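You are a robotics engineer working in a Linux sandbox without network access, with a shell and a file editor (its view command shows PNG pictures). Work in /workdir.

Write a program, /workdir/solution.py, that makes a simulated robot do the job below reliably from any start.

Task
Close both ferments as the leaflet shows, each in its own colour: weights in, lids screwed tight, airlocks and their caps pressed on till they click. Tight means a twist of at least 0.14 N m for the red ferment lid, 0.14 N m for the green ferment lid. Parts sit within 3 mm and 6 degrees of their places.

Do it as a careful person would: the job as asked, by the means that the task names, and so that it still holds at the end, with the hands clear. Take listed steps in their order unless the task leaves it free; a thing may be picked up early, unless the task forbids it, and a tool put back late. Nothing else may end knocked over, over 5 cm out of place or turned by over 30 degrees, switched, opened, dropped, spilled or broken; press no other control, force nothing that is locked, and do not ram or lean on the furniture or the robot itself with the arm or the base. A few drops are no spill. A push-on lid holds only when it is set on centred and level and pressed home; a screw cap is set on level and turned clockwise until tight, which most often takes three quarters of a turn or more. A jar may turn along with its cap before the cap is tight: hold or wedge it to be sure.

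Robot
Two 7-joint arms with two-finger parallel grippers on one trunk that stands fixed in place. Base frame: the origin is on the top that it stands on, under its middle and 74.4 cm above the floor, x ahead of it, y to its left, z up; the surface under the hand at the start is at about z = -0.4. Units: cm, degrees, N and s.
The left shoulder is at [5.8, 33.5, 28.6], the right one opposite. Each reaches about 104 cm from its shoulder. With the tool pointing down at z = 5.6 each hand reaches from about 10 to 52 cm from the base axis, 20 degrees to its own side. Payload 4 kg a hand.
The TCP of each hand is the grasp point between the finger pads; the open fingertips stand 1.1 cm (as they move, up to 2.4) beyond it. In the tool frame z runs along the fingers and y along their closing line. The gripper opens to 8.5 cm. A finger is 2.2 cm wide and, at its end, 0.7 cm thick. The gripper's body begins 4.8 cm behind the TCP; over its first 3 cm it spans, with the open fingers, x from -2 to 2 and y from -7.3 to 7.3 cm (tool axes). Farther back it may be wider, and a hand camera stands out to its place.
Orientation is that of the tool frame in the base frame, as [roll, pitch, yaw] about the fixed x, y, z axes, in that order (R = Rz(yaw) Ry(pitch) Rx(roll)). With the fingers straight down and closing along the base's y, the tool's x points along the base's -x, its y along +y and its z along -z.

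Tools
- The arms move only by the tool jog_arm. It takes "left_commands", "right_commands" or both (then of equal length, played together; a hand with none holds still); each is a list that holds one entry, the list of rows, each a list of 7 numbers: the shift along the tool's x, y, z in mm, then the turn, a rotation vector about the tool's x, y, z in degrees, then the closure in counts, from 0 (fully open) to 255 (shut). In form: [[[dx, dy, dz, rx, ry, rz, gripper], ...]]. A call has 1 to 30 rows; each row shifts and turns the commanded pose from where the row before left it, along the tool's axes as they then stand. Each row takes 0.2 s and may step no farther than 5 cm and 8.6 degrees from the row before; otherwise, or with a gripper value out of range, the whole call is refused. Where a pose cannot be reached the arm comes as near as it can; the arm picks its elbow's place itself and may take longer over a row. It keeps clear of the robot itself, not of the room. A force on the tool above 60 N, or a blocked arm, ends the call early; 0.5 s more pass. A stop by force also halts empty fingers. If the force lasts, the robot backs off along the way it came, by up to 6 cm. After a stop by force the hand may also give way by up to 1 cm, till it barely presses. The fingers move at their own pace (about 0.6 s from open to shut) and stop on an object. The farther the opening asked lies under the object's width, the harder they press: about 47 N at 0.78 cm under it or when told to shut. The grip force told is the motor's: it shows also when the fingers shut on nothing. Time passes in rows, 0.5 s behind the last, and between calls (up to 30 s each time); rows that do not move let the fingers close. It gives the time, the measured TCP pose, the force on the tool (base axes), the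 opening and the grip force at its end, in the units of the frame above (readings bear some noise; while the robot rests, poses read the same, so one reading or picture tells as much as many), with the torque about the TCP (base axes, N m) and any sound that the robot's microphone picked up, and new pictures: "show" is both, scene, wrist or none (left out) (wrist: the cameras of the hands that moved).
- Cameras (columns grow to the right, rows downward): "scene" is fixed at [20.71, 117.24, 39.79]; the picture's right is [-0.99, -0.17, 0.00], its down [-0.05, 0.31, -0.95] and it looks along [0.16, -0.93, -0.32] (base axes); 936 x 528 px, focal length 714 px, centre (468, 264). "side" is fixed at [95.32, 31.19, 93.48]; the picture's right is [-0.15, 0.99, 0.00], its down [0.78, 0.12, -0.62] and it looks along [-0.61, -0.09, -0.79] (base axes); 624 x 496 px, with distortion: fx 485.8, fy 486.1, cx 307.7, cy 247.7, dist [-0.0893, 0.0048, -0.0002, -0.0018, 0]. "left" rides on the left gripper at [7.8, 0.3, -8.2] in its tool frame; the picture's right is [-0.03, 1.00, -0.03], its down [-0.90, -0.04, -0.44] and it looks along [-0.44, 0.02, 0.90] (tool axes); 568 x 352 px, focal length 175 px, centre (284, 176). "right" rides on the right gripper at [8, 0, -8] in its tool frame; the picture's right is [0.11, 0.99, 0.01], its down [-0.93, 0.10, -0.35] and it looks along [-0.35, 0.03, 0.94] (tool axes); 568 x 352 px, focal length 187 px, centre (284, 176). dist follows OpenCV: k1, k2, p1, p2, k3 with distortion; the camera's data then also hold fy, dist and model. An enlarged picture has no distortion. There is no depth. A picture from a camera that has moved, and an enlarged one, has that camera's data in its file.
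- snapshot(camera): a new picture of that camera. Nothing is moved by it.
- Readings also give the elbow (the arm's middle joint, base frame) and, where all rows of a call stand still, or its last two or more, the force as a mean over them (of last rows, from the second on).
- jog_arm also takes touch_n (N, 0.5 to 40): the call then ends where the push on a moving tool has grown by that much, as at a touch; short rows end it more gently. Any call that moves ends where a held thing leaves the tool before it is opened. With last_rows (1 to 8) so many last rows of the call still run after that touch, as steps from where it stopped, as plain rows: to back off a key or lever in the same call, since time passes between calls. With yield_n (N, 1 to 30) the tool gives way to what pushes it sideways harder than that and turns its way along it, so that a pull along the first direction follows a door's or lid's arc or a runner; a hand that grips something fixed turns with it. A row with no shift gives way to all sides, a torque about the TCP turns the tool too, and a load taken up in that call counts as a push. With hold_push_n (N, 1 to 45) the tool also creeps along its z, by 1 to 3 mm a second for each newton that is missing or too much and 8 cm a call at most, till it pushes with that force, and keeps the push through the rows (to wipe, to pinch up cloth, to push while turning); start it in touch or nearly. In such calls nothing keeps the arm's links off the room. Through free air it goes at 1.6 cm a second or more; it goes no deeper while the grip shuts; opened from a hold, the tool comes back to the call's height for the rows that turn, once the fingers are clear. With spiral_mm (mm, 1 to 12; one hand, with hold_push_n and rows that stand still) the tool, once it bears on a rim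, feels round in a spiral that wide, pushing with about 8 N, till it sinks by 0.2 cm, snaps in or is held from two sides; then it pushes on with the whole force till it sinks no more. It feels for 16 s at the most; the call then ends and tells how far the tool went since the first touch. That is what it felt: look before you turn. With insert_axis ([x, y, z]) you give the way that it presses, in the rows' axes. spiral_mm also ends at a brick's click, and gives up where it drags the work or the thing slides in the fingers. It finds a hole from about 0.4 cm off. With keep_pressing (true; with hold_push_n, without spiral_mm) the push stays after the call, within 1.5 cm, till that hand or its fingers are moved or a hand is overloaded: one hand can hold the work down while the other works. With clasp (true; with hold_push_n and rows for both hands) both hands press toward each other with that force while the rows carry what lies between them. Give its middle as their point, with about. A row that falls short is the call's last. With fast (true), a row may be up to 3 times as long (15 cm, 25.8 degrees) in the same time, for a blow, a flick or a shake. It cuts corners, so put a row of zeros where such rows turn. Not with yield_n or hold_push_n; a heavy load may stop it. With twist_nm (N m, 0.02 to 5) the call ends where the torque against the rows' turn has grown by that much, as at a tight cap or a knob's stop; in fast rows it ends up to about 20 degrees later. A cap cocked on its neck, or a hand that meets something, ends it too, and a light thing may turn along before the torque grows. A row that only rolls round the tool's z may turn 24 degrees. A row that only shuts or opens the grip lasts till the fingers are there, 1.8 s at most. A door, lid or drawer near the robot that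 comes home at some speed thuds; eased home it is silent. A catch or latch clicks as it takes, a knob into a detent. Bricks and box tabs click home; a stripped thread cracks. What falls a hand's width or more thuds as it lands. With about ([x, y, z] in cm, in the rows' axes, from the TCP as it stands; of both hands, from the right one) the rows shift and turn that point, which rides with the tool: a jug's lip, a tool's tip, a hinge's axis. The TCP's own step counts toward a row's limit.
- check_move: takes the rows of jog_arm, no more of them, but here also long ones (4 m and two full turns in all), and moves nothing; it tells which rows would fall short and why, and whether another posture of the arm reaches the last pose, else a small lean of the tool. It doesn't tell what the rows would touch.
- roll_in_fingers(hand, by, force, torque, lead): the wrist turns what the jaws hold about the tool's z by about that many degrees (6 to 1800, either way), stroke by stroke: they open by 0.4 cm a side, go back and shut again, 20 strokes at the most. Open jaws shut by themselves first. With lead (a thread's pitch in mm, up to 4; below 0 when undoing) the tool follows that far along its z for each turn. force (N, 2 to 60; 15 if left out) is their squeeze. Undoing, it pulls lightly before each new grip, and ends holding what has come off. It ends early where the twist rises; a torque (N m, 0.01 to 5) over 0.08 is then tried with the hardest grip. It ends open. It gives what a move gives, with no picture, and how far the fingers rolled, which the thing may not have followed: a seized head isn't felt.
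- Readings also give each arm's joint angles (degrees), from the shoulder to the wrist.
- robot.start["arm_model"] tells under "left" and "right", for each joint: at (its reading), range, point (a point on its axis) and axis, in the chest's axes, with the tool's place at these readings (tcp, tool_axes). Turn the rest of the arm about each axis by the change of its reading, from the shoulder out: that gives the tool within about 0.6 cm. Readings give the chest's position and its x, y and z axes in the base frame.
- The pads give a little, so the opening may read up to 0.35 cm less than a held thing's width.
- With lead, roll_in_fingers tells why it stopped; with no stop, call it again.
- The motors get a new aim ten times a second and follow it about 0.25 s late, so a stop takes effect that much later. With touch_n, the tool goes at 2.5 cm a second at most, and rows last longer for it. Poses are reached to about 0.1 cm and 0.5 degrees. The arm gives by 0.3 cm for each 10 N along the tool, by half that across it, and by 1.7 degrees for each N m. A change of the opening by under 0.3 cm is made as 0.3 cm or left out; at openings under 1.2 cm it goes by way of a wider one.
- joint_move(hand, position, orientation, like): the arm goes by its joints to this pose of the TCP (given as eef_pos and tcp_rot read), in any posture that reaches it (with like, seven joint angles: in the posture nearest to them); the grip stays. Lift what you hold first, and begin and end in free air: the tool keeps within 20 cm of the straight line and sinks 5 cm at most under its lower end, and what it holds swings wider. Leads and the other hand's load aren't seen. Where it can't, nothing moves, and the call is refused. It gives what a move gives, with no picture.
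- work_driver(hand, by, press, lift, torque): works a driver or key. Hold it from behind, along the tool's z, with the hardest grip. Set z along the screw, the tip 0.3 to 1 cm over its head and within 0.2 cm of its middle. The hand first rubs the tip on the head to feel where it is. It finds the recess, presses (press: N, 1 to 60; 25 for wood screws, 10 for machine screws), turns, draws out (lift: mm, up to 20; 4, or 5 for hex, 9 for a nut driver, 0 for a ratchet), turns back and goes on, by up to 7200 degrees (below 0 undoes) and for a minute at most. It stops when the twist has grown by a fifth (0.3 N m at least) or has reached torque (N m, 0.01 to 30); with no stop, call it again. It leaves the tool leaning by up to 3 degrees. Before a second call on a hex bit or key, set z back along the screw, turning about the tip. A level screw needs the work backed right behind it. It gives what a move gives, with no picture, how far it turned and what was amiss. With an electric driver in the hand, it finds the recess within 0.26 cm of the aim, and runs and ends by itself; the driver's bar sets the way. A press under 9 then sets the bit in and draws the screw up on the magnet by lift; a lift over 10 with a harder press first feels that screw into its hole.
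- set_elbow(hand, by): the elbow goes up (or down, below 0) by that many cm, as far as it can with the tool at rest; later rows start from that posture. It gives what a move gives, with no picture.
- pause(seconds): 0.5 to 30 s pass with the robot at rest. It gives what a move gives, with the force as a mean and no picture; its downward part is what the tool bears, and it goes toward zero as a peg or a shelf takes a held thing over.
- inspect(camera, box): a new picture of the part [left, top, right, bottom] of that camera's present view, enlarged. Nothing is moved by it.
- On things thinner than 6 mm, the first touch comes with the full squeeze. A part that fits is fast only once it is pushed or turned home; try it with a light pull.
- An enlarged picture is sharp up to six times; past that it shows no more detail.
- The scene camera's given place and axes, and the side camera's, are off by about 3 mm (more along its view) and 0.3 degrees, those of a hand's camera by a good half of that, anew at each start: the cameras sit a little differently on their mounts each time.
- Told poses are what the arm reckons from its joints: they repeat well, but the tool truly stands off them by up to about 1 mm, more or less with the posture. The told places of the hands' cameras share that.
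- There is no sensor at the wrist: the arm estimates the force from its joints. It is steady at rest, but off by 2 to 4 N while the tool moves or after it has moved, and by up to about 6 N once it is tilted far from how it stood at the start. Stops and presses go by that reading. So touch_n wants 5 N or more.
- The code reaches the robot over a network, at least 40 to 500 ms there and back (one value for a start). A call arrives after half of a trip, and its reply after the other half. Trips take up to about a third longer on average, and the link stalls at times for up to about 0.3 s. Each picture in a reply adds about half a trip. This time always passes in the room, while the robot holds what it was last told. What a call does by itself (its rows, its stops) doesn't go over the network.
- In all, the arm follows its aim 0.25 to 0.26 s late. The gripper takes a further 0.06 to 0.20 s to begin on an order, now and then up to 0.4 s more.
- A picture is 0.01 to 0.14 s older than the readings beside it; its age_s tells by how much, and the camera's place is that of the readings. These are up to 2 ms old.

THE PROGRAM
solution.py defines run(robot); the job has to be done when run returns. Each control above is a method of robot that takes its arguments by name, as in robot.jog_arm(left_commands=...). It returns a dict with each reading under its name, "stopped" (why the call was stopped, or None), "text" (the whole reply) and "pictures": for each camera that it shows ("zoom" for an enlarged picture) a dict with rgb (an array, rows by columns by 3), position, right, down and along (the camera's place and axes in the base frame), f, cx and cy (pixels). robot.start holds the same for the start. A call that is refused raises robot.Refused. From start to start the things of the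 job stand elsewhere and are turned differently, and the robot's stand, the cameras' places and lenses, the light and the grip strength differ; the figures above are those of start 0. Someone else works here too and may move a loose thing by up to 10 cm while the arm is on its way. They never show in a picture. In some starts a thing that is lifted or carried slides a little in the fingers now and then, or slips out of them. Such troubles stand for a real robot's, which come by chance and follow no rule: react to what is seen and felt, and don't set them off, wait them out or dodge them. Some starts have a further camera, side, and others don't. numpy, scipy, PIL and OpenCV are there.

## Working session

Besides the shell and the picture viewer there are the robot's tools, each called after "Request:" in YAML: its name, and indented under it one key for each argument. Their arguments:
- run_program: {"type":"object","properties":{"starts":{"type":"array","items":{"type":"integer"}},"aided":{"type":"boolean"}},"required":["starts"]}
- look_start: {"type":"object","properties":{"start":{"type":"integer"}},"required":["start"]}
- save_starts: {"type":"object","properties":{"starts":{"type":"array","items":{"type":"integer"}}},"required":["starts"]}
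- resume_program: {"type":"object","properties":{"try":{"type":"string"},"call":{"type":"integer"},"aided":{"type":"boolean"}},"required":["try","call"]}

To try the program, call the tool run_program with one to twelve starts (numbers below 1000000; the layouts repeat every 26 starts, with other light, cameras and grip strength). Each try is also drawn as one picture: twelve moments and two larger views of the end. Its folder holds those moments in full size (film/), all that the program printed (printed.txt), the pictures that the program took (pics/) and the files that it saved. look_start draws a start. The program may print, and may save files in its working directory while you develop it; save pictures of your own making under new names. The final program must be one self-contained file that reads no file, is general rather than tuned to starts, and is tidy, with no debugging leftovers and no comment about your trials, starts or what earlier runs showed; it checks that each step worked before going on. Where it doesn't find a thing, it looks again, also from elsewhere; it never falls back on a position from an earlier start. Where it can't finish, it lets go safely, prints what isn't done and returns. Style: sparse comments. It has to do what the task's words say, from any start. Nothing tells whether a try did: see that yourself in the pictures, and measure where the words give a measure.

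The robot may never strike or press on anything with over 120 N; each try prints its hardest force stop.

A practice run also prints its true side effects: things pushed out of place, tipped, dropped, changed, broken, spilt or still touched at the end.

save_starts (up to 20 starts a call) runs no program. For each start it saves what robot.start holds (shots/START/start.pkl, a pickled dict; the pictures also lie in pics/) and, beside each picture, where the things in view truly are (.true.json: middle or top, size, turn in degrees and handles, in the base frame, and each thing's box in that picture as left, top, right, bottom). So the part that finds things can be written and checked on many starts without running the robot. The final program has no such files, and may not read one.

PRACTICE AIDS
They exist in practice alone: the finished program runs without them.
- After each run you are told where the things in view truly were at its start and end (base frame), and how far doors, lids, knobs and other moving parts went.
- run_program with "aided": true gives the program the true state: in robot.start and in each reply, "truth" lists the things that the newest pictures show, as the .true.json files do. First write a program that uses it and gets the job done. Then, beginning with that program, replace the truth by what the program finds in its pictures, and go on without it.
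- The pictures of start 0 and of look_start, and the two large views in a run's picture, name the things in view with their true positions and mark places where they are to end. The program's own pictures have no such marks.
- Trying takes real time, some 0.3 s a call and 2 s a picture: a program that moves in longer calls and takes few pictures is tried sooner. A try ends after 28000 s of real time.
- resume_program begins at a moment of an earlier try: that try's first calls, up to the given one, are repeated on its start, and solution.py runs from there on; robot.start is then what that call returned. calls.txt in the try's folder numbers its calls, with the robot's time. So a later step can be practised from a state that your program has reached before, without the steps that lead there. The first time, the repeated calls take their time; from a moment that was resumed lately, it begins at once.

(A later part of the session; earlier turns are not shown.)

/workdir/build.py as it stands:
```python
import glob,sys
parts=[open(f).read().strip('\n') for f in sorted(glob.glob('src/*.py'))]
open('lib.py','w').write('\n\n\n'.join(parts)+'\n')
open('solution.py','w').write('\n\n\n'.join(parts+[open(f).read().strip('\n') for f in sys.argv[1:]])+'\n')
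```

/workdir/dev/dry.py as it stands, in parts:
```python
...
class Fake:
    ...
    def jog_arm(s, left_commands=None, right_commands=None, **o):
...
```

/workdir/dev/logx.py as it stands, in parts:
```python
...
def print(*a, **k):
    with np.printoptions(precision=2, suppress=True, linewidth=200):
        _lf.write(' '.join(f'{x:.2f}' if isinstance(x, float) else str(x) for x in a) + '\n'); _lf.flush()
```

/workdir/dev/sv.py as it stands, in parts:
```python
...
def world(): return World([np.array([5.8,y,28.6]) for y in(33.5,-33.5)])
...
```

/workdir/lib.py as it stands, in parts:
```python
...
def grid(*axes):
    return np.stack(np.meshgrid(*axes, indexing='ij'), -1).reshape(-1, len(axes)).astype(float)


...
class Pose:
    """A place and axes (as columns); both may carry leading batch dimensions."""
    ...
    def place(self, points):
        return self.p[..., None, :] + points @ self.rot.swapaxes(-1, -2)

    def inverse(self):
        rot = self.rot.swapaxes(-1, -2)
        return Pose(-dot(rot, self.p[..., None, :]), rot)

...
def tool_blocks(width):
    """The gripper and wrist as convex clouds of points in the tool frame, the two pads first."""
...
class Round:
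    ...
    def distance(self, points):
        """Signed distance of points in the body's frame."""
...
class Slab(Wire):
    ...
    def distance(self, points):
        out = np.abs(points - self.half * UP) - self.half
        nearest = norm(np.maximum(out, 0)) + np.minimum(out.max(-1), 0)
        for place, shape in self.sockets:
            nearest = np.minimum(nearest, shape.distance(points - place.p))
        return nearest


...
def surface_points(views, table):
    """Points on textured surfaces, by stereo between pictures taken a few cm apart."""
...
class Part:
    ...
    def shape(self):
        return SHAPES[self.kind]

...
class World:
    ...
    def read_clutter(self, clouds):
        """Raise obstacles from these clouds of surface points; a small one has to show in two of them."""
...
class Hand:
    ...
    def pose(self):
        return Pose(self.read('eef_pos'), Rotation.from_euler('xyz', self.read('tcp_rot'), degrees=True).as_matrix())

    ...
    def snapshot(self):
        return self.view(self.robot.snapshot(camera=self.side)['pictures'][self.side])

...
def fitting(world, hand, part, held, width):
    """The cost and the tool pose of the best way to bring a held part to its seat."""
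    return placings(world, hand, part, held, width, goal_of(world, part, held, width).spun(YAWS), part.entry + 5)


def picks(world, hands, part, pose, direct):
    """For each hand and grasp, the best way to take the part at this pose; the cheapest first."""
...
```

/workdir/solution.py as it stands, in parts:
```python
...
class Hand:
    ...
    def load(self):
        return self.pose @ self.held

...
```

View /workdir/tmp/a.png

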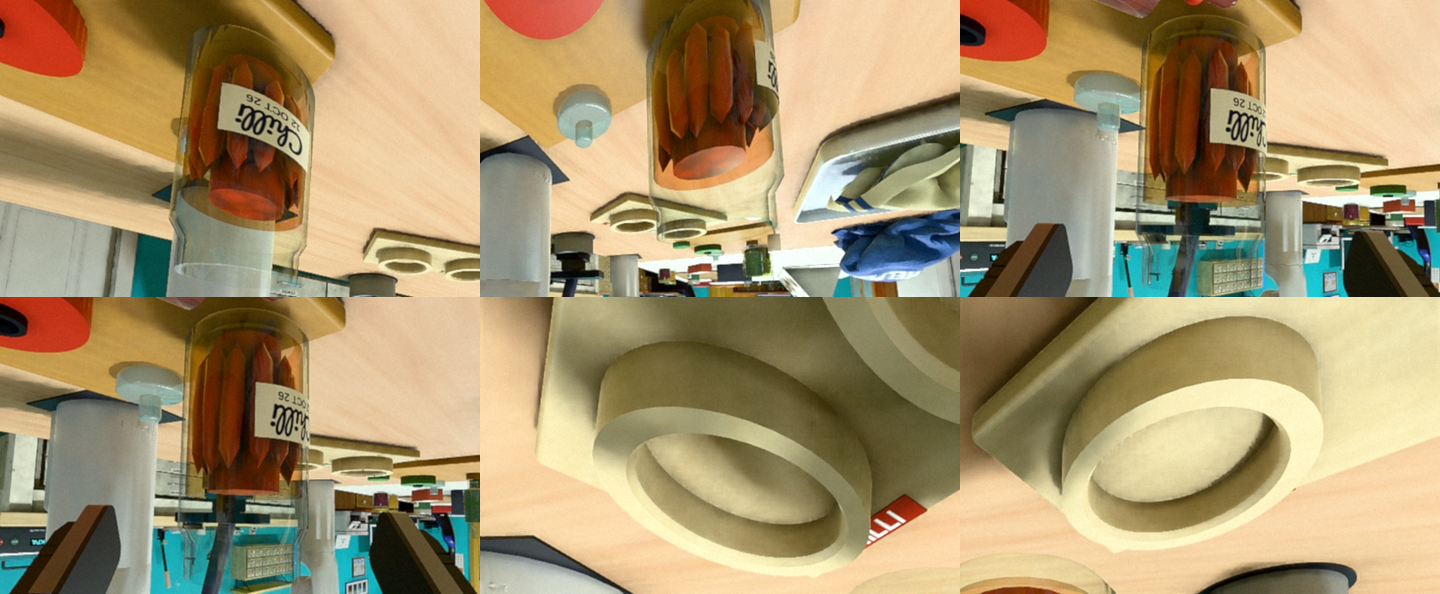

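```bash
cd /workdir && for n in 103 105 107 112; do python3 -c "
import json;d=json.load(open('runs/069_start352/pics/${n}_zoom.json'));print(d['position'],d['along'],d['down'])"; done; grep -n "def tool_blocks" -B3 -A22 solution.py; ls runs/069_start352/film; cat src/50_plan.py
```

```text
[41.76, 50.67, 16.27] [-0.4689, -0.8769, -0.106] [-0.0369, -0.1003, 0.9943]
[24.8, 57.56, 16.22] [-0.4778, -0.8725, -0.102] [-0.0318, -0.0989, 0.9946]
[34.9, 57.41, 10.24] [-0.4798, -0.871, -0.1057] [-0.0364, -0.1007, 0.9943]
[34.23, 57.03, 9.86] [-0.4713, -0.8748, -0.1117] [-0.0325, -0.1093, 0.9934]
249-    return np.sqrt(5.715 ** 2 - (width / 2 - 0.6) ** 2) - 3.315
250-
251-
252:def tool_blocks(width):
253-    """The gripper and wrist as convex clouds of points in the tool frame, the two pads first."""
254-    inner, tip = width / 2, reach(width)
255-    pad = np.vstack([grid([-1.1, 0, 1.1], [inner, inner + 0.72], tip - np.array([0.35, 1.2, 2.4, 3.7])),
256-                     grid([-0.8, 0, 0.8], [inner, inner + 0.72], [tip])])
257-    back = grid([-0.75, 0.75], [inner + 0.7, inner + 1.35], tip - np.array([0.7, 2.0, 3.7]))
258-    knuckle = np.vstack([grid([-1.9, 0, 1.9], [inner + 0.1, inner + 1.4], [tip - 3.9, tip - 5.2]),
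259-                         grid([-1.4, 1.4], [inner + 3.2], [tip - 4.6, tip - 5.8])])
260-    link = np.vstack([knuckle[-4:], grid([-1.4, 1.4], [6.3 + 0.15 * inner], [-6.2 - 0.6 * inner, -9]),
261-                      grid([-1.9, 1.9], [inner + 0.1], [tip - 4.6]), grid([-1.9, 1.9], [1.0], [-8])])
262-    blocks = [block * [1, side, 1] for block in (pad, back, knuckle, link) for side in (1, -1)]
263-    blocks.append(np.vstack([grid([-1.7, 0, 1.7], [-2, 0, 2], [-4.8]), grid([-1.7, 1.7], [-4.2, 4.2], [-8])]))
264-    blocks.append(np.vstack([circle(4.0, z, 10) for z in (-10, -13, -19, -23)]))
265-    blocks.append(np.vstack([circle(5.0, z, 10) for z in (-27, -31, -35)]))
266-    blocks.append(grid([6.4, 9.9], [-1.9, 1.9], [-8.0, -11.5]))
267-    blocks.append(grid([-5.8], [-1.9, 1.9], [-8.1, -11.9]))
268-    blocks.append(circle(8.2, -14.5, 14))
269-    return blocks
270-
271-
272-# ---------------------------------------------------------------- the parts' shapes
273-
274-class Round:
00_0s.png
01_38s.png
02_65s.png
03_138s.png
04_196s.png
05_274s.png
06_344s.png
07_477s.png
08_667s.png
09_887s.png
10_985s.png
11_1136s.png
# ---------------------------------------------------------------- choosing grasps and ways

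YAWS = np.arange(0, 360, 15)
DETOUR, TOO_COSTLY = 3, 7


@dataclass
class Grasp:
    """A way to hold a part: `held` is its pose in the tool frame; direct ones allow fitting it."""
    held: Pose
    width: float
    direct: bool
    cost: float


def grasps(kind, width, height, depth, leans, direct, cost=0.0):
    """Grasps with the axis, at this height, lying depth behind the fingertips and leaning off the tool."""
    found = []
    for lean in {wrap(sign * lean) for lean in leans for sign in (1, -1)}:
        tool = Pose(height * UP, DOWN @ turn(Y, lean)).advanced(depth - reach(width))
        if SHAPES[kind].distance(tool.place(np.vstack(tool_blocks(width)[8:]))).min() > 0.4:
            found.append(Grasp(tool.inverse(), width, direct, cost + 0.5 * min(abs(lean) / 60, 1.5)))
    return found


GRASPS = {
    'jar': (grasps('jar', 6.0, 7.2, 0, [0], True) + grasps('jar', 6.0, 7.8, 1.3, [15, 30, 45], True, 0.4)
            + grasps('jar', 6.0, 6.8, 1.3, range(45, 95, 9), True, 0.3)
            + grasps('jar', 6.0, 5.5, 1.3, range(45, 95, 9), True)
            + grasps('jar', 6.0, 3.0, 1.3, [90, 120, 140], False)),
    'weight': (grasps('weight', 1.38, 1.75, 0, [0], True) + grasps('weight', 1.38, 2.3, 0.5, [20, 40, 60], False)
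               + grasps('weight', 4.3, 0.6, 0.4, range(0, 181, 20), False, 0.3)),
    'lid': grasps('lid', 6.1, 0.3, 0, [0], True) + grasps('lid', 6.1, 0.9, 0.4, range(20, 181, 10), False),
    'airlock': (grasps('airlock', 3.2, 5.5, 0, [0], True) + grasps('airlock', 3.2, 6.0, 0.9, range(15, 91, 15), True)
                + grasps('airlock', 3.2, 4.2, 0.9, [70, 90], True, 0.6)
                + grasps('airlock', 3.2, 7.4, 0.9, [50, 70, 90], True, 0.6)
                + grasps('airlock', 3.2, 5.5, 0.25, [90], False)
                + grasps('airlock', 3.2, 3.6, 0.7, [90, 105, 125, 145], False)),
    'bell': (grasps('bell', 2.1, 2.6, 0, [0], True) + grasps('bell', 2.1, 3.1, 0.6, range(15, 91, 15), True)
             + grasps('bell', 2.1, 3.0, 0.3, [45, 60], True, 0.3)
             + grasps('bell', 2.1, 1.2, 0.6, [90, 115, 140], False)),
    'cap': grasps('cap', 3.82, 0.3, 0, [0], True) + grasps('cap', 3.82, 0.7, 0.2, range(20, 181, 10), False),
}
# The tilts at which a part may be set down: up to 55 degrees it settles upright, at 90 it stays lying.
RESTS = {'jar': (0, 8, 90), 'weight': (0, 15, 30, 45, 55), 'lid': (0, 15, 30, 45, 55, 90),
         'airlock': (90,), 'bell': (0, 8, 90), 'cap': (0, 15, 30, 45, 90)}


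@dataclass
class Pick:
    hand: Hand
    grasp: Grasp
    tool: Pose
    opening: float
    cost: float
    rest: Pose = None

    @property
    def hover(self):
        return self.tool.advanced(-8)

    def __lt__(self, other):
        return self.cost < other.cost


def pinch(gaps, wanted, weight):
    """The cost of gaps that are narrower than wanted; steep once they close."""
    cost = weight * np.maximum(1 - gaps / wanted, 0) ** 2 + 10 * np.maximum(-gaps, 0)
    return cost.max(-1) + 2 * cost.mean(-1)


def crowding(world, tools, opening, without=()):
    """The cost of how near the tool comes to things at each of these poses."""
    blocks = tool_blocks(opening)
    gaps, fingers = world.gaps(tools.place(np.vstack(blocks)), without), sum(map(len, blocks[:4]))
    return pinch(gaps[..., :fingers], 0.5, 1.2) + pinch(gaps[..., fingers:], 2.5, 3)


def effort(hand, tools, also=()):
    """The cost of reaching each pose, and the poses in `also` from it in the same posture."""
    chain = hand.chain
    postures = chain.easiest(tools)
    strains = [chain.strain(postures)] + [chain.strain(chain.nearest(other, postures)) for other in also]
    bulges = tools.place(np.array([chain.wrist, chain.wrist / 2, 0.6 * hand.mount.p]))
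    beside_other = pinch(norm(bulges[..., :2] - chain.shoulder[:2] * [1, -1]) - 12, 13, 1.6)
    at_mast = 10 * ramp(-bearing((bulges[:, 0] - chain.shoulder) * hand.mirror), 92, 102)
    return np.max(strains, axis=0) + beside_other + at_mast + np.abs(postures - hand.posture).max(1) / 700


def placings(world, hand, part, held, width, targets, rise):
    """The least cost and its tool pose for bringing a held part down from `rise` to any of the targets."""
    tools = targets @ held.inverse()
    costs = effort(hand, tools, [tools.shifted(rise * UP), tools.advanced(-6)])
    able = costs < max(costs.min() + 2, TOO_COSTLY)
    costs[~able] = np.inf
    if able.any():
        without = [other for other in world.parts.values() if other is part or other.fitted
                   and other.kind != 'lid' and norm((other.pose.p - targets.p[0])[:2]) < 1]
        costs[able] += np.maximum(crowding(world, tools[able], width + 1, without),
                                  crowding(world, tools[able].advanced(-5), width + 1, without))
    return costs.min(), tools[costs.argmin()]


def goal_of(world, part, held, width):
    """Where the part is let go: on its seat, or as near it as the fingers can follow."""
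    seat = world.seat(part)
    if part.kind != 'bell':
        return seat
    free_length = held.inverse().place(tool_blocks(width)[0])[:, 2].min()
    return seat.advanced(part.entry - free_length + 0.15)


def fitting(world, hand, part, held, width):
    """The cost and the tool pose of the best way to bring a held part to its seat."""
    return placings(world, hand, part, held, width, goal_of(world, part, held, width).spun(YAWS), part.entry + 5)


def picks(world, hands, part, pose, direct):
    """For each hand and grasp, the best way to take the part at this pose; the cheapest first."""
    found = []
    for hand, grasp in itertools.product(hands, GRASPS[part.kind]):
        if direct and not grasp.direct:
            continue
        tools = Pose(pose.p, any_frame(pose.axis)).spun(YAWS) @ grasp.held.inverse()
        costs = grasp.cost + effort(hand, tools, [tools.advanced(-8), tools.shifted(8 * UP)])
        costs += 2 * tools.rot[:, 2, 1] ** 2 + 0.004 * norm(pose.p - hand.chain.shoulder)
        able = (costs < TOO_COSTLY) & (tools.axis[:, 2] < 0.1)
        if able.any():
            tools, options = tools[able], []
            costs = costs[able] + crowding(world, tools, grasp.width, [part]) / 2
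            for bump in part.bumps:
                costs += ramp(norm(tools.place(fingertips(grasp.width)) - bump).min(1), 2, 0)
            for slack, price in ((2.2, 0), (1.1, 0.3), (0.45, 1.1)):
                opening = grasp.width + slack
                way = [crowding(world, tools.advanced(-back), opening, [part]) for back in (0, 3, 8)]
                total = costs + price + 0.3 * slack * len(part.bumps) + np.max(way, axis=0)
                options.append(Pick(hand, grasp, tools[total.argmin()], opening, total.min()))
            found.append(min(options))
    return sorted(found)


def direct_pick(world, hands, part, pose):
    """The best pick that takes the part from this pose straight to its seat."""
    best = Pick(None, None, None, 0, 4 * TOO_COSTLY)
    for pick in picks(world, hands, part, pose, True):
        if pick < best:
            pick.cost += fitting(world, pick.hand, part, pick.grasp.held, pick.grasp.width)[0]
            best = min(best, pick)
    return best


def free_spots(world, hand, part):
    """Level places with room to set the part down, each with the cost of going on from there."""
    hands = [hand, hand.other]
    groups = [board.place(grid(np.arange(-8, 9, 2), np.arange(-5, 6, 2), [THICK])) for board in world.boards]
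    groups += [world.stand.place(grid(side * np.arange(0, 25, 3), np.arange(-18, 19, 3), [0])) for side in (1, -1)]
    chosen = []
    for spots in groups:
        around = world.gaps(spots[:, None] + np.vstack([circle(r, 3, 8) for r in (1, 3, 5)]), [part]).min(1)
        tools = Pose(spots + 3 * UP, DOWN)[:, None].spun(YAWS[::6])
        strains = np.sort([effort(one, tools.flat).reshape(len(spots), -1).min(1) for one in hands], axis=0)
        room = around + 0.2 * world.gaps(spots + 6 * UP, [part]) - 0.02 * np.abs(spots[:, 0] - 34)
        # One place for the nearer hand, and one that both reach.
        merits = np.where(around > 2, room - strains, -np.inf)
        for i in {merit.argmax() for merit in merits if np.isfinite(merit.max())}:
            chosen.append((spots[i], direct_pick(world, hands, part, Pose(spots[i])).cost))
    return chosen


def resting_place(world, hand, part, held, width, spots):
    """The cost, tool pose and final pose of the best way to set a held part down."""
    options, prices = [(np.inf, None, None)], {tilt: tilt / 25 for tilt in RESTS[part.kind]}
    if part.pose.axis[2] < -0.2:
        # Failing all else, an overturned part is moved as it lies to where there is room to right it.
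        prices[angle(part.pose.axis, UP)] = TOO_COSTLY + DETOUR
    for (spot, onward), tilt in itertools.product(spots, prices):
        for rot in turn(Y, [tilt, -tilt][:1 + (tilt > 0)]):
            local = Pose(at_height(-rot[:, 2] * part.shape.height / 2, part.shape.underside(rot[:, 2])), rot)
            cost, tool = placings(world, hand, part, held, width, Pose(spot).spun(YAWS) @ local, 8)
            cost += onward + prices[tilt] + 0.005 * norm(spot - part.pose.p)
            options.append((cost, tool, tool @ held if tilt >= 90 else Pose(spot)))
    return min(options, key=lambda option: option[0])


def choose_pick(world, hands, part):
    """The best pick from which the part can be fitted, or else be set down to be taken anew."""
    best = direct_pick(world, hands, part, part.pose)
    if best.cost > DETOUR + 1:
        spots = free_spots(world, hands[0], part)
        for pick in picks(world, hands, part, part.pose, False)[:12]:
            cost, _, pick.rest = resting_place(world, pick.hand, part, pick.grasp.held, pick.grasp.width, spots)
            pick.cost += cost + DETOUR
            best = min(best, pick)
    if best.hand is None:
        raise Setback(f'no way to take the {part}')
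    return best


def paced(chain, knots):
    """Postures from knot to knot, straight in the joints and a row apart."""
    fine = np.vstack([np.linspace(a, b, 40) for a, b in itertools.pairwise(knots)])
    poses = chain.forward(fine)
    steps = poses[:-1].inverse() @ poses[1:]
    rows = np.maximum(norm(steps.p) / 4, np.degrees(Rotation.from_matrix(steps.rot).magnitude()) / 7)
    clock = np.concatenate([[0], np.cumsum(rows + 1e-6)])
    ticks = np.linspace(0, clock[-1], int(clock[-1]) + 2)
    return np.stack([np.interp(ticks, clock, joint) for joint in fine.T], 1)


def clearance(world, hand, postures, without=()):
    """How near the arm and its load come to anything in each posture."""
    spine = hand.chain.spine(postures)
    other_arm = hand.other.chain.spine(hand.other.read('joint angles')[None])[0]
    return np.min([world.gaps(hand.chain.forward(postures).place(hand.cloud), [hand.part, *without]).min(1),
                   world.gaps(spine[:, 8:16]).min(1) - 4,
                   norm(spine[:, :, None] - other_arm).min((1, 2)) - 12.5], axis=0)


def route(world, hand, posture):
    """Postures that lead to this one, raised and drawn in as far as things require."""
    options = []
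    for span, top in itertools.product((100, 55, 40), world.table + np.array([0, 14, 20, 27, 35, 45])):
        corners = [hand.chain.raised(end, top, span) for end in (hand.posture, posture)]
        postures = paced(hand.chain, [hand.posture, *corners, posture])
        gaps = clearance(world, hand, postures)[1:-1, None]
        cramped = np.sum(pinch(gaps, 3.5, 3) + pinch(gaps, 1, 30))
        options.append((cramped + 0.1 * len(postures), postures))
        if cramped < 0.1:
            break
    postures = min(options, key=lambda option: option[0])[1]
    gaps = clearance(world, hand, postures, [part for part in world.parts.values() if part.astray])
    if gaps.min() < min(gaps[0] - 0.2, np.clip(gaps[-1] - 0.2, -0.5, 0.3)):
        raise Setback(f'no free way for the {hand.side} hand')
    return postures


def turning_room(world, hand, lid, way=1):
    """How far the tool can turn over the lid: clockwise, or with way = -1 back."""
    steps = np.arange(5, 161 - way * hand.roll, 5)
    body = np.vstack(tool_blocks(OPEN)[6:-1])
    swept = hand.pose.spun(way * np.r_[0, steps]).place(body)
    gaps = world.gaps(swept, [lid, *world.stack(lid.ferment)], posts=False).min(1)
    room = 5 * np.cumprod(gaps[1:] > min(gaps[0] - 0.1, 0.7)).sum()
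    down = [0, 0, 10 * (hand.pose.p - world.seat(lid).at(3))[2], 0, 0, 0]
    turns = hand.playable([down] + [[0, 0, 0, 0, 0, 15 * way]] * (room // 15 + 2)) - 1
    return np.clip(15 * turns - 10, 0, room)


def overlooks(hand, point, rings):
    """Tool poses, fingers down, that have the camera on these rings (radius, height) over the point."""
    eyes = point + np.vstack([circle(radius, height, 8) for radius, height in rings])
    tools = Pose(eyes)[:, None] @ ORIGIN.spun(YAWS[::3]) @ Pose(np.zeros(3), DOWN) @ Pose(-hand.mount.p)
    return tools.flat


def vantages(world, hand, shape, pose, tools, count, without, endwise):
    """Tool poses, out of these, from which the shape is best seen from different sides, or endwise its foot."""
    points = pose.place(shape.ring_points)
    eyes = (tools @ hand.mount).p
    seen = np.mean(hand.would_see(tools, points) & ~world.hides(points, eyes, without), axis=1)
    costs = effort(hand, tools) + 0.02 * norm(tools.p - tools.p.mean(0)) + 3 * (1 - seen + ramp(seen, 0.3, 0))
    gaps = world.gaps(tools.place(hand.cloud), [hand.part])
    costs += np.where(gaps.min(1) > 0.8, pinch(gaps, 3, 4), np.inf)
    costs += 3 * endwise * ramp(angle(pose.p - eyes, pose.axis), 60, 80)
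    if np.isinf(costs.min()):
        raise Setback(f'no room for the {hand.side} hand to look')
    chosen = []
    for _ in range(count):
        chosen.append(costs.argmin())
        costs += 4 * ramp(angle(eyes - pose.p, eyes[chosen[-1]] - pose.p), 24, 5)
        costs += angle(tools.rot[..., 0], tools.rot[chosen[-1], :, 0]) / 300
    return [tools[i] for i in reversed(chosen)]
```

```bash
cd /workdir && cat > solution.py <<'EOF'
def run(robot):
    def show(r):
        t=[t for t in r.get('truth',[]) if t['name']=='red airlock']
        print(r['clock'], r['left_eef_pos'], r['left_contact_force'], t and (t[0]['centre'], t[0]['yaw'], t[0]['tilt']))
    print(robot.start.get('left_tcp_rot'))
    for i in range(9):
        r=robot.jog_arm(left_commands=[[[0,0,7 if i else 0,0,0,0,10]]], show='scene'); show(r)
    print(r['left_tcp_rot'])
EOF
```

```text
(no output)
```

Request:
resume_program:
  try: "069_start352"
  call: 96
  aided: true

```text
start 352: the program ran to its end; ended at 139 s after 9 calls; force stops 0; side effects: none; picture: runs/073_start352/film.png
truly, at the start (base frame, cm): ferment stand middle [20.6, 9.0, 1.5], turned -51.0 degrees; chilli jar middle [25.9, 41.9, 6.8], turned 102.0 degrees; pickle weight middle [18.0, 40.1, 2.5], turned 165.0 degrees; airlock bell middle [24.4, 60.3, 3.0], turned 146.0 degrees; gherkin jar middle [41.7, -24.8, 6.8], turned -79.0 degrees; pickle weight middle [32.9, -27.7, 2.5], turned -73.0 degrees; airlock bell middle [42.0, -11.7, 3.0], turned -38.0 degrees; red ferment lid middle [20.0, 50.1, 2.1], turned 1.0 degrees; red airlock middle [28.0, 50.7, 2.7], turned -54.0 degrees; red airlock cap middle [12.1, 58.7, 1.7], turned -73.0 degrees; green ferment lid middle [30.4, -19.0, 2.1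], turned -73.0 degrees; green airlock middle [39.2, -16.4, 5.3], turned -73.0 degrees; green airlock cap middle [24.3, -11.7, 1.7], turned 142.0 degrees; ferment leaflet middle [49.9, 54.9, 13.1], turned -83.0 degrees; chilli board middle [19.1, 50.9, 1.1], turned -78.0 degrees; butter muslin middle [52.6, 19.0, 3.0], its own corners [[39.3, 19.0, 3.7], [50.0, 10.8, 0.3], [55.5, 8.0, 1.8], [52.4, 19.6, 6.5]], 28% lying open
truly, at the end (base frame, cm): ferment stand middle [20.6, 9.0, 1.5], turned -51.0 degrees; chilli jar middle [25.9, 41.9, 6.8], turned 102.0 degrees; pickle weight middle [18.0, 40.1, 2.5], turned 165.0 degrees; airlock bell middle [24.4, 60.3, 3.0], turned 146.0 degrees; gherkin jar middle [41.7, -24.8, 6.8], turned -79.0 degrees; pickle weight middle [32.9, -27.7, 2.5], turned -73.0 degrees; airlock bell middle [42.0, -11.7, 3.0], turned -38.0 degrees; red ferment lid middle [20.0, 50.1, 2.1], turned 1.0 degrees; red airlock middle [28.0, 50.7, 2.7], turned -54.0 degrees; red airlock cap middle [12.1, 58.7, 1.7], turned -73.0 degrees; green ferment lid middle [30.4, -19.0, 2.1], turned -73.0 degrees; green airlock middle [39.2, -16.4, 5.3], turned -73.0 degrees; green airlock cap middle [24.3, -11.7, 1.7], turned 142.0 degrees; chilli board middle [19.1, 50.9, 1.1], turned -78.0 degrees; ferment leaflet middle [49.9, 54.9, 13.1], turned -83.0 degrees; butter muslin middle [52.6, 19.0, 3.0], its own corners [[39.3, 19.0, 3.7], [50.0, 10.8, 0.3], [55.5, 8.0, 1.8], [52.4, 19.6, 6.5]], 28% lying open
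[179.9, 54.0, 60.1]
132.3 [28.94, 47.21, 11.0] [-1.2, 0.5, -2.3] ([28.0, 50.7, 2.7], -54.0, 90)
133.1 [28.72, 46.73, 10.58] [-0.5, 0.7, -3.9] ([28.0, 50.7, 2.7], -54.0, 90)
133.9 [28.42, 46.28, 10.23] [-0.3, -0.1, -2.5] ([28.0, 50.7, 2.7], -54.0, 90)
134.7 [28.12, 45.77, 9.84] [-1.0, -1.2, -3.2] ([28.0, 50.7, 2.7], -54.0, 90)
135.5 [27.85, 45.32, 9.36] [-1.0, 0.6, -1.9] ([28.0, 50.7, 2.7], -54.0, 90)
136.3 [27.51, 44.79, 8.93] [-3.4, 1.8, -1.6] ([28.0, 50.7, 2.7], -54.0, 90)
137.2 [27.27, 44.29, 8.51] [-2.0, 0.3, -1.6] ([28.0, 50.7, 2.7], -54.0, 90)
138.0 [26.97, 43.77, 8.14] [-1.5, 0.6, -2.4] ([28.0, 50.7, 2.7], -54.0, 90)
138.8 [26.71, 43.35, 7.73] [-1.8, 1.4, -3.4] ([28.0, 50.7, 2.7], -54.0, 90)
[179.9, 54.0, 60.1]
```

```bash
cd /workdir && python3 build.py && md5sum solution.py && tail -n +39 tmp/mkpans.txt | tr '\n' ';'
```

```text
fa57a036392a147e0a714921f50fff4e  solution.py
314 [] 74;313 [] 84;312 [] 60;311 ['green jar [ 29. -51.   7.]'] 70;310 [] 62;309 [] 62;308 [] 62;307 [] 61;306 [] 63;305 [] 59;304 [] 62;
```

```bash
cd /workdir && cat > solution.py <<'EOF'
def run(robot):
    def show(r):
        t=[t for t in r.get('truth',[]) if t['name']=='red airlock']
        print(r['clock'], r['left_eef_pos'], r['left_contact_force'], t and (t[0]['centre'], t[0]['yaw'], t[0]['tilt']))
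    for d in (25,25,6,4,4,3,3,0,0,0):
        r=robot.jog_arm(left_commands=[[[0,0,d,0,0,0,10]]], show='both'); show(r)
    print(r['pictures']['left']['position'])
EOF
```

```text
(no output)
```

Request:
resume_program:
  try: "069_start352"
  call: 96
  aided: true

```text
start 352: the program ran to its end; ended at 140 s after 10 calls; force stops 0; side effects: none; picture: runs/074_start352/film.png
truly, at the start (base frame, cm): ferment stand middle [20.6, 9.0, 1.5], turned -51.0 degrees; chilli jar middle [25.9, 41.9, 6.8], turned 102.0 degrees; pickle weight middle [18.0, 40.1, 2.5], turned 165.0 degrees; airlock bell middle [24.4, 60.3, 3.0], turned 146.0 degrees; gherkin jar middle [41.7, -24.8, 6.8], turned -79.0 degrees; pickle weight middle [32.9, -27.7, 2.5], turned -73.0 degrees; airlock bell middle [42.0, -11.7, 3.0], turned -38.0 degrees; red ferment lid middle [20.0, 50.1, 2.1], turned 1.0 degrees; red airlock middle [28.0, 50.7, 2.7], turned -54.0 degrees; red airlock cap middle [12.1, 58.7, 1.7], turned -73.0 degrees; green ferment lid middle [30.4, -19.0, 2.1], turned -73.0 degrees; green airlock middle [39.2, -16.4, 5.3], turned -73.0 degrees; green airlock cap middle [24.3, -11.7, 1.7], turned 142.0 degrees; ferment leaflet middle [49.9, 54.9, 13.1], turned -83.0 degrees; chilli board middle [19.1, 50.9, 1.1], turned -78.0 degrees; butter muslin middle [52.6, 19.0, 3.0], its own corners [[39.3, 19.0, 3.7], [50.0, 10.8, 0.3], [55.5, 8.0, 1.8], [52.4, 19.6, 6.5]], 28% lying open
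truly, at the end (base frame, cm): ferment stand middle [20.6, 9.0, 1.5], turned -51.0 degrees; chilli jar middle [25.9, 41.9, 6.8], turned 102.0 degrees; pickle weight middle [18.0, 40.1, 2.5], turned 165.0 degrees; airlock bell middle [24.4, 60.3, 3.0], turned 146.0 degrees; gherkin jar middle [41.7, -24.8, 6.8], turned -79.0 degrees; pickle weight middle [32.9, -27.7, 2.5], turned -73.0 degrees; airlock bell middle [42.0, -11.7, 3.0], turned -38.0 degrees; red ferment lid middle [20.0, 50.1, 2.1], turned 1.0 degrees; red airlock middle [28.0, 50.7, 2.7], turned -54.0 degrees; red airlock cap middle [12.1, 58.7, 1.7], turned -73.0 degrees; green ferment lid middle [30.4, -19.0, 2.1], turned -73.0 degrees; green airlock middle [39.2, -16.4, 5.3], turned -73.0 degrees; green airlock cap middle [24.3, -11.7, 1.7], turned 142.0 degrees; chilli board middle [19.1, 50.9, 1.1], turned -78.0 degrees; ferment leaflet middle [49.9, 54.9, 13.1], turned -83.0 degrees; butter muslin middle [52.6, 19.0, 3.0], its own corners [[39.3, 19.0, 3.7], [50.0, 10.8, 0.3], [55.5, 8.0, 1.8], [52.4, 19.6, 6.5]], 28% lying open
132.3 [27.92, 45.45, 9.54] [-1.4, -1.1, -3.9] ([28.0, 50.7, 2.7], -54.0, 90)
133.1 [26.96, 43.72, 8.02] [-0.3, 0.6, -4.0] ([28.0, 50.7, 2.7], -54.0, 90)
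134.0 [26.64, 43.31, 7.69] [-1.8, -0.9, -3.1] ([28.0, 50.7, 2.7], -54.0, 90)
134.8 [26.55, 43.01, 7.47] [-2.2, -0.9, -3.4] ([28.0, 50.7, 2.7], -54.0, 90)
135.7 [26.44, 42.76, 7.24] [-2.0, 0.8, -2.9] ([28.0, 50.7, 2.7], -54.0, 90)
136.5 [26.27, 42.55, 7.07] [-2.3, 2.4, -2.6] ([28.0, 50.7, 2.7], -54.0, 90)
137.4 [26.13, 42.32, 6.89] [-1.3, 0.3, -3.4] ([28.0, 50.7, 2.7], -54.0, 90)
138.2 [26.12, 42.35, 6.93] [-0.9, 0.4, -3.0] ([28.0, 50.7, 2.7], -54.0, 90)
139.2 [26.12, 42.35, 6.93] [-1.0, 0.4, -3.0] ([28.0, 50.7, 2.7], -54.0, 90)
140.0 [26.12, 42.35, 6.93] [-1.0, 0.4, -3.1] ([28.0, 50.7, 2.7], -54.0, 90)
[31.39 52.15  5.79]
```

```bash
cd /workdir && python3 build.py && md5sum solution.py
```

```text
fa57a036392a147e0a714921f50fff4e  solution.py
```

```bash
cd /workdir && cat > solution.py <<'EOF'
def run(robot):
    def show(r):
        t=[t for t in r.get('truth',[]) if t['name']=='red airlock']
        print(r.get('clock'), r.get('left_eef_pos'), t and (t[0]['centre'], t[0]['yaw'], t[0]['tilt']))
    show(robot.start)
    for i in range(5): show(robot.snapshot(camera='scene'))
    for i in range(3): show(robot.jog_arm(left_commands=[[[0,0,0,0,0,0,123]]], show='scene'))
    for i in range(5): show(robot.jog_arm(left_commands=[[[-4,0,-3,0,0,0,123]]], show='scene'))
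EOF
```

```text
(no output)
```

Request:
resume_program:
  try: "069_start352"
  call: 98
  aided: true

```text
start 352: the program ran to its end; ended at 143 s after 13 calls; force stops 0; side effects: fj jar red is still touched; picture: runs/075_start352/film.png
truly, at the start (base frame, cm): ferment stand middle [20.6, 9.0, 1.5], turned -51.0 degrees; chilli jar middle [25.9, 41.9, 6.8], turned 102.0 degrees; pickle weight middle [18.0, 40.1, 2.5], turned 165.0 degrees; airlock bell middle [24.4, 60.3, 3.0], turned 146.0 degrees; gherkin jar middle [41.7, -24.8, 6.8], turned -79.0 degrees; pickle weight middle [32.9, -27.7, 2.5], turned -73.0 degrees; airlock bell middle [42.0, -11.7, 3.0], turned -38.0 degrees; red ferment lid middle [20.0, 50.1, 2.1], turned 1.0 degrees; red airlock middle [28.0, 50.7, 2.7], turned -54.0 degrees; red airlock cap middle [12.1, 58.7, 1.7], turned -73.0 degrees; green ferment lid middle [30.4, -19.0, 2.1], turned -73.0 degrees; green airlock middle [39.2, -16.4, 5.3], turned -73.0 degrees; green airlock cap middle [24.3, -11.7, 1.7], turned 142.0 degrees; ferment leaflet middle [49.9, 54.9, 13.1], turned -83.0 degrees; chilli board middle [19.1, 50.9, 1.1], turned -78.0 degrees; butter muslin middle [52.6, 19.0, 3.0], its own corners [[39.3, 19.0, 3.7], [50.0, 10.8, 0.3], [55.5, 8.0, 1.8], [52.4, 19.6, 6.5]], 28% lying open
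truly, at the end (base frame, cm): ferment stand middle [20.6, 9.0, 1.5], turned -51.0 degrees; chilli jar middle [25.8, 41.9, 9.3], turned 102.0 degrees; pickle weight middle [18.0, 40.1, 2.5], turned 165.0 degrees; airlock bell middle [24.4, 60.3, 3.0], turned 146.0 degrees; gherkin jar middle [41.7, -24.8, 6.8], turned -79.0 degrees; pickle weight middle [32.9, -27.7, 2.5], turned -73.0 degrees; airlock bell middle [42.0, -11.7, 3.0], turned -38.0 degrees; red ferment lid middle [20.0, 50.1, 2.1], turned 1.0 degrees; red airlock middle [39.1, 53.8, 1.5], turned 7.0 degrees; red airlock cap middle [12.1, 58.7, 1.7], turned -73.0 degrees; green ferment lid middle [30.4, -19.0, 2.1], turned -73.0 degrees; green airlock middle [39.2, -16.4, 5.3], turned -73.0 degrees; green airlock cap middle [24.3, -11.7, 1.7], turned 142.0 degrees; chilli board middle [19.1, 50.9, 1.1], turned -78.0 degrees; ferment leaflet middle [49.9, 54.9, 13.1], turned -83.0 degrees; butter muslin middle [52.6, 19.0, 3.0], its own corners [[39.3, 19.0, 3.7], [50.0, 10.8, 0.3], [55.5, 8.0, 1.8], [52.4, 19.6, 6.5]], 28% lying open
135.2 [26.08, 42.31, 6.86] ([28.0, 50.7, 2.7], -54.0, 90)
None None ([28.0, 50.7, 2.7], -54.0, 90)
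None None ([28.0, 50.7, 2.7], -54.0, 90)
None None ([28.0, 50.7, 2.7], -54.0, 90)
None None ([28.0, 50.7, 2.7], -54.0, 90)
None None ([28.0, 50.7, 2.7], -54.0, 90)
136.9 [26.12, 42.33, 6.86] ([28.3, 50.8, 2.6], 25.0, 90)
137.7 [26.12, 42.33, 6.86] ([39.1, 53.8, 1.5], 7.0, 90)
138.5 [26.11, 42.33, 6.86] ([39.1, 53.8, 1.5], 7.0, 90)
139.3 [26.08, 42.31, 7.29] ([39.1, 53.8, 1.5], 7.0, 90)
140.2 [26.09, 42.27, 7.88] ([39.1, 53.8, 1.5], 7.0, 90)
141.0 [26.15, 42.3, 8.39] ([39.1, 53.8, 1.5], 7.0, 90)
141.8 [26.11, 42.4, 8.83] ([39.1, 53.8, 1.5], 7.0, 90)
142.7 [26.08, 42.35, 9.34] ([39.1, 53.8, 1.5], 7.0, 90)
```

```bash
cd /workdir && python3 build.py && md5sum solution.py
```

```text
fa57a036392a147e0a714921f50fff4e  solution.py
```

```bash
cd /workdir && cat > dev/s352.py <<'EOF'
from dev.cast import *
import lib
j,pans,tr=load(352,'069_start352'); w,_,T=pickle.load(open('data/pans/352.pkl','rb')); w.clutter=j.world.clutter; j.world=w
w.read_clutter([surface_points(t,w.table) for t in tr])
pickle.dump(w,open('tmp/w352.pkl','wb'))
tool=Pose(np.array([26.12,42.33,6.86]),Rotation.from_euler('xyz',[179.9,54,60.1],degrees=True).as_matrix())
a=w.parts['red','airlock']; print(a.middle,a.pose.axis)
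for i,b in enumerate(tool_blocks(6)): print(i,len(b),a.shape.distance(a.pose.inverse().place(tool.place(b))).min())
dense=grid(np.linspace(6.4,9.9,8),np.linspace(-1.9,1.9,9),np.linspace(-8,-11.5,8)); d=a.shape.distance(a.pose.inverse().place(tool.place(dense))); print(d.min(),dense[d.argmin()])
p=w.parts['red','jar']
for k in picks(w,j.hands,p,p.pose,True)[:14]:
    print(k.hand.side,round(k.cost,2),round(fitting(w,k.hand,p,k.grasp.held,6)[0],2),k.tool.p,k.tool.axis,k.tool.rot[2,0].round(2))
EOF
./py dev/s352.py; sed -n 1,118p src/10_chain.py | tail -30
```

```text
[28.01 50.51  2.47] [-0.42  0.91  0.  ]
0 30 5.712894966062543
1 30 5.529909258620645
2 12 6.311844447780504
3 12 6.022041728802718
4 16 5.010468977651365
5 16 4.58899949204604
6 12 5.046557782375646
7 12 4.6243198913286045
8 13 4.7591047822777
9 40 6.2005432860048195
10 30 20.4862370712394
11 8 2.3280687539170404
12 4 12.87384733098265
13 14 7.614227633014255
2.200132369969487 [ 8.9 -1.9 -8. ]
left 0.76 0.15 [26.35 41.49  6.77] [-0.7   0.4  -0.59] -0.8
left 0.82 0.11 [26.09 41.75  9.28] [-0.26 -0.01 -0.97] -0.26
left 0.94 0.12 [26.23 41.75  9.22] [-0.5  -0.01 -0.87] -0.5
left 1.06 0.12 [26.35 41.75  9.13] [-0.71 -0.01 -0.71] -0.71
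left 1.06 0.15 [26.34 41.5   8.07] [-0.7   0.4  -0.59] -0.8
left 1.16 0.15 [26.3  41.37  7.99] [-0.63  0.62 -0.46] -0.89
left 1.37 0.29 [26.31 41.36  6.69] [-0.63  0.62 -0.46] -0.89
left 1.53 0.75 [26.07 41.68  9.28] [-0.22  0.12 -0.97] 0.25
right 1.76 0.59 [26.18 41.32  6.77] [-0.4   0.69 -0.6 ] -0.8
left 1.77 0.96 [26.14 41.55  9.23] [-0.35  0.34 -0.87] 0.49
right 1.81 0.91 [26.18 41.32  6.77] [-0.4   0.69 -0.6 ] 0.8
right 1.86 0.8 [26.01 41.47  9.23] [-0.13  0.47 -0.87] 0.49
right 1.89 0.85 [26.14 41.4   9.14] [-0.35  0.6  -0.71] 0.7
right 2.02 0.52 [26.14 41.4   9.14] [-0.35  0.6  -0.71] -0.7
OPEN = 8.5


def fingertips(opening):
    return grid([0], [-opening / 2, opening / 2], [reach(opening)])


def reach(width):
    """How far the fingertips stand beyond the TCP at this opening."""
    return np.sqrt(5.715 ** 2 - (width / 2 - 0.6) ** 2) - 3.315


def tool_blocks(width):
    """The gripper and wrist as convex clouds of points in the tool frame, the two pads first."""
    inner, tip = width / 2, reach(width)
    pad = np.vstack([grid([-1.1, 0, 1.1], [inner, inner + 0.72], tip - np.array([0.35, 1.2, 2.4, 3.7])),
                     grid([-0.8, 0, 0.8], [inner, inner + 0.72], [tip])])
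    back = grid([-0.75, 0.75], [inner + 0.7, inner + 1.35], tip - np.array([0.7, 2.0, 3.7]))
    knuckle = np.vstack([grid([-1.9, 0, 1.9], [inner + 0.1, inner + 1.4], [tip - 3.9, tip - 5.2]),
                         grid([-1.4, 1.4], [inner + 3.2], [tip - 4.6, tip - 5.8])])
    link = np.vstack([knuckle[-4:], grid([-1.4, 1.4], [6.3 + 0.15 * inner], [-6.2 - 0.6 * inner, -9]),
                      grid([-1.9, 1.9], [inner + 0.1], [tip - 4.6]), grid([-1.9, 1.9], [1.0], [-8])])
    blocks = [block * [1, side, 1] for block in (pad, back, knuckle, link) for side in (1, -1)]
    blocks.append(np.vstack([grid([-1.7, 0, 1.7], [-2, 0, 2], [-4.8]), grid([-1.7, 1.7], [-4.2, 4.2], [-8])]))
    blocks.append(np.vstack([circle(4.0, z, 10) for z in (-10, -13, -19, -23)]))
    blocks.append(np.vstack([circle(5.0, z, 10) for z in (-27, -31, -35)]))
    blocks.append(grid([6.4, 9.9], [-1.9, 1.9], [-8.0, -11.5]))
    blocks.append(grid([-5.8], [-1.9, 1.9], [-8.1, -11.9]))
    blocks.append(circle(8.2, -14.5, 14))
    return blocks
```

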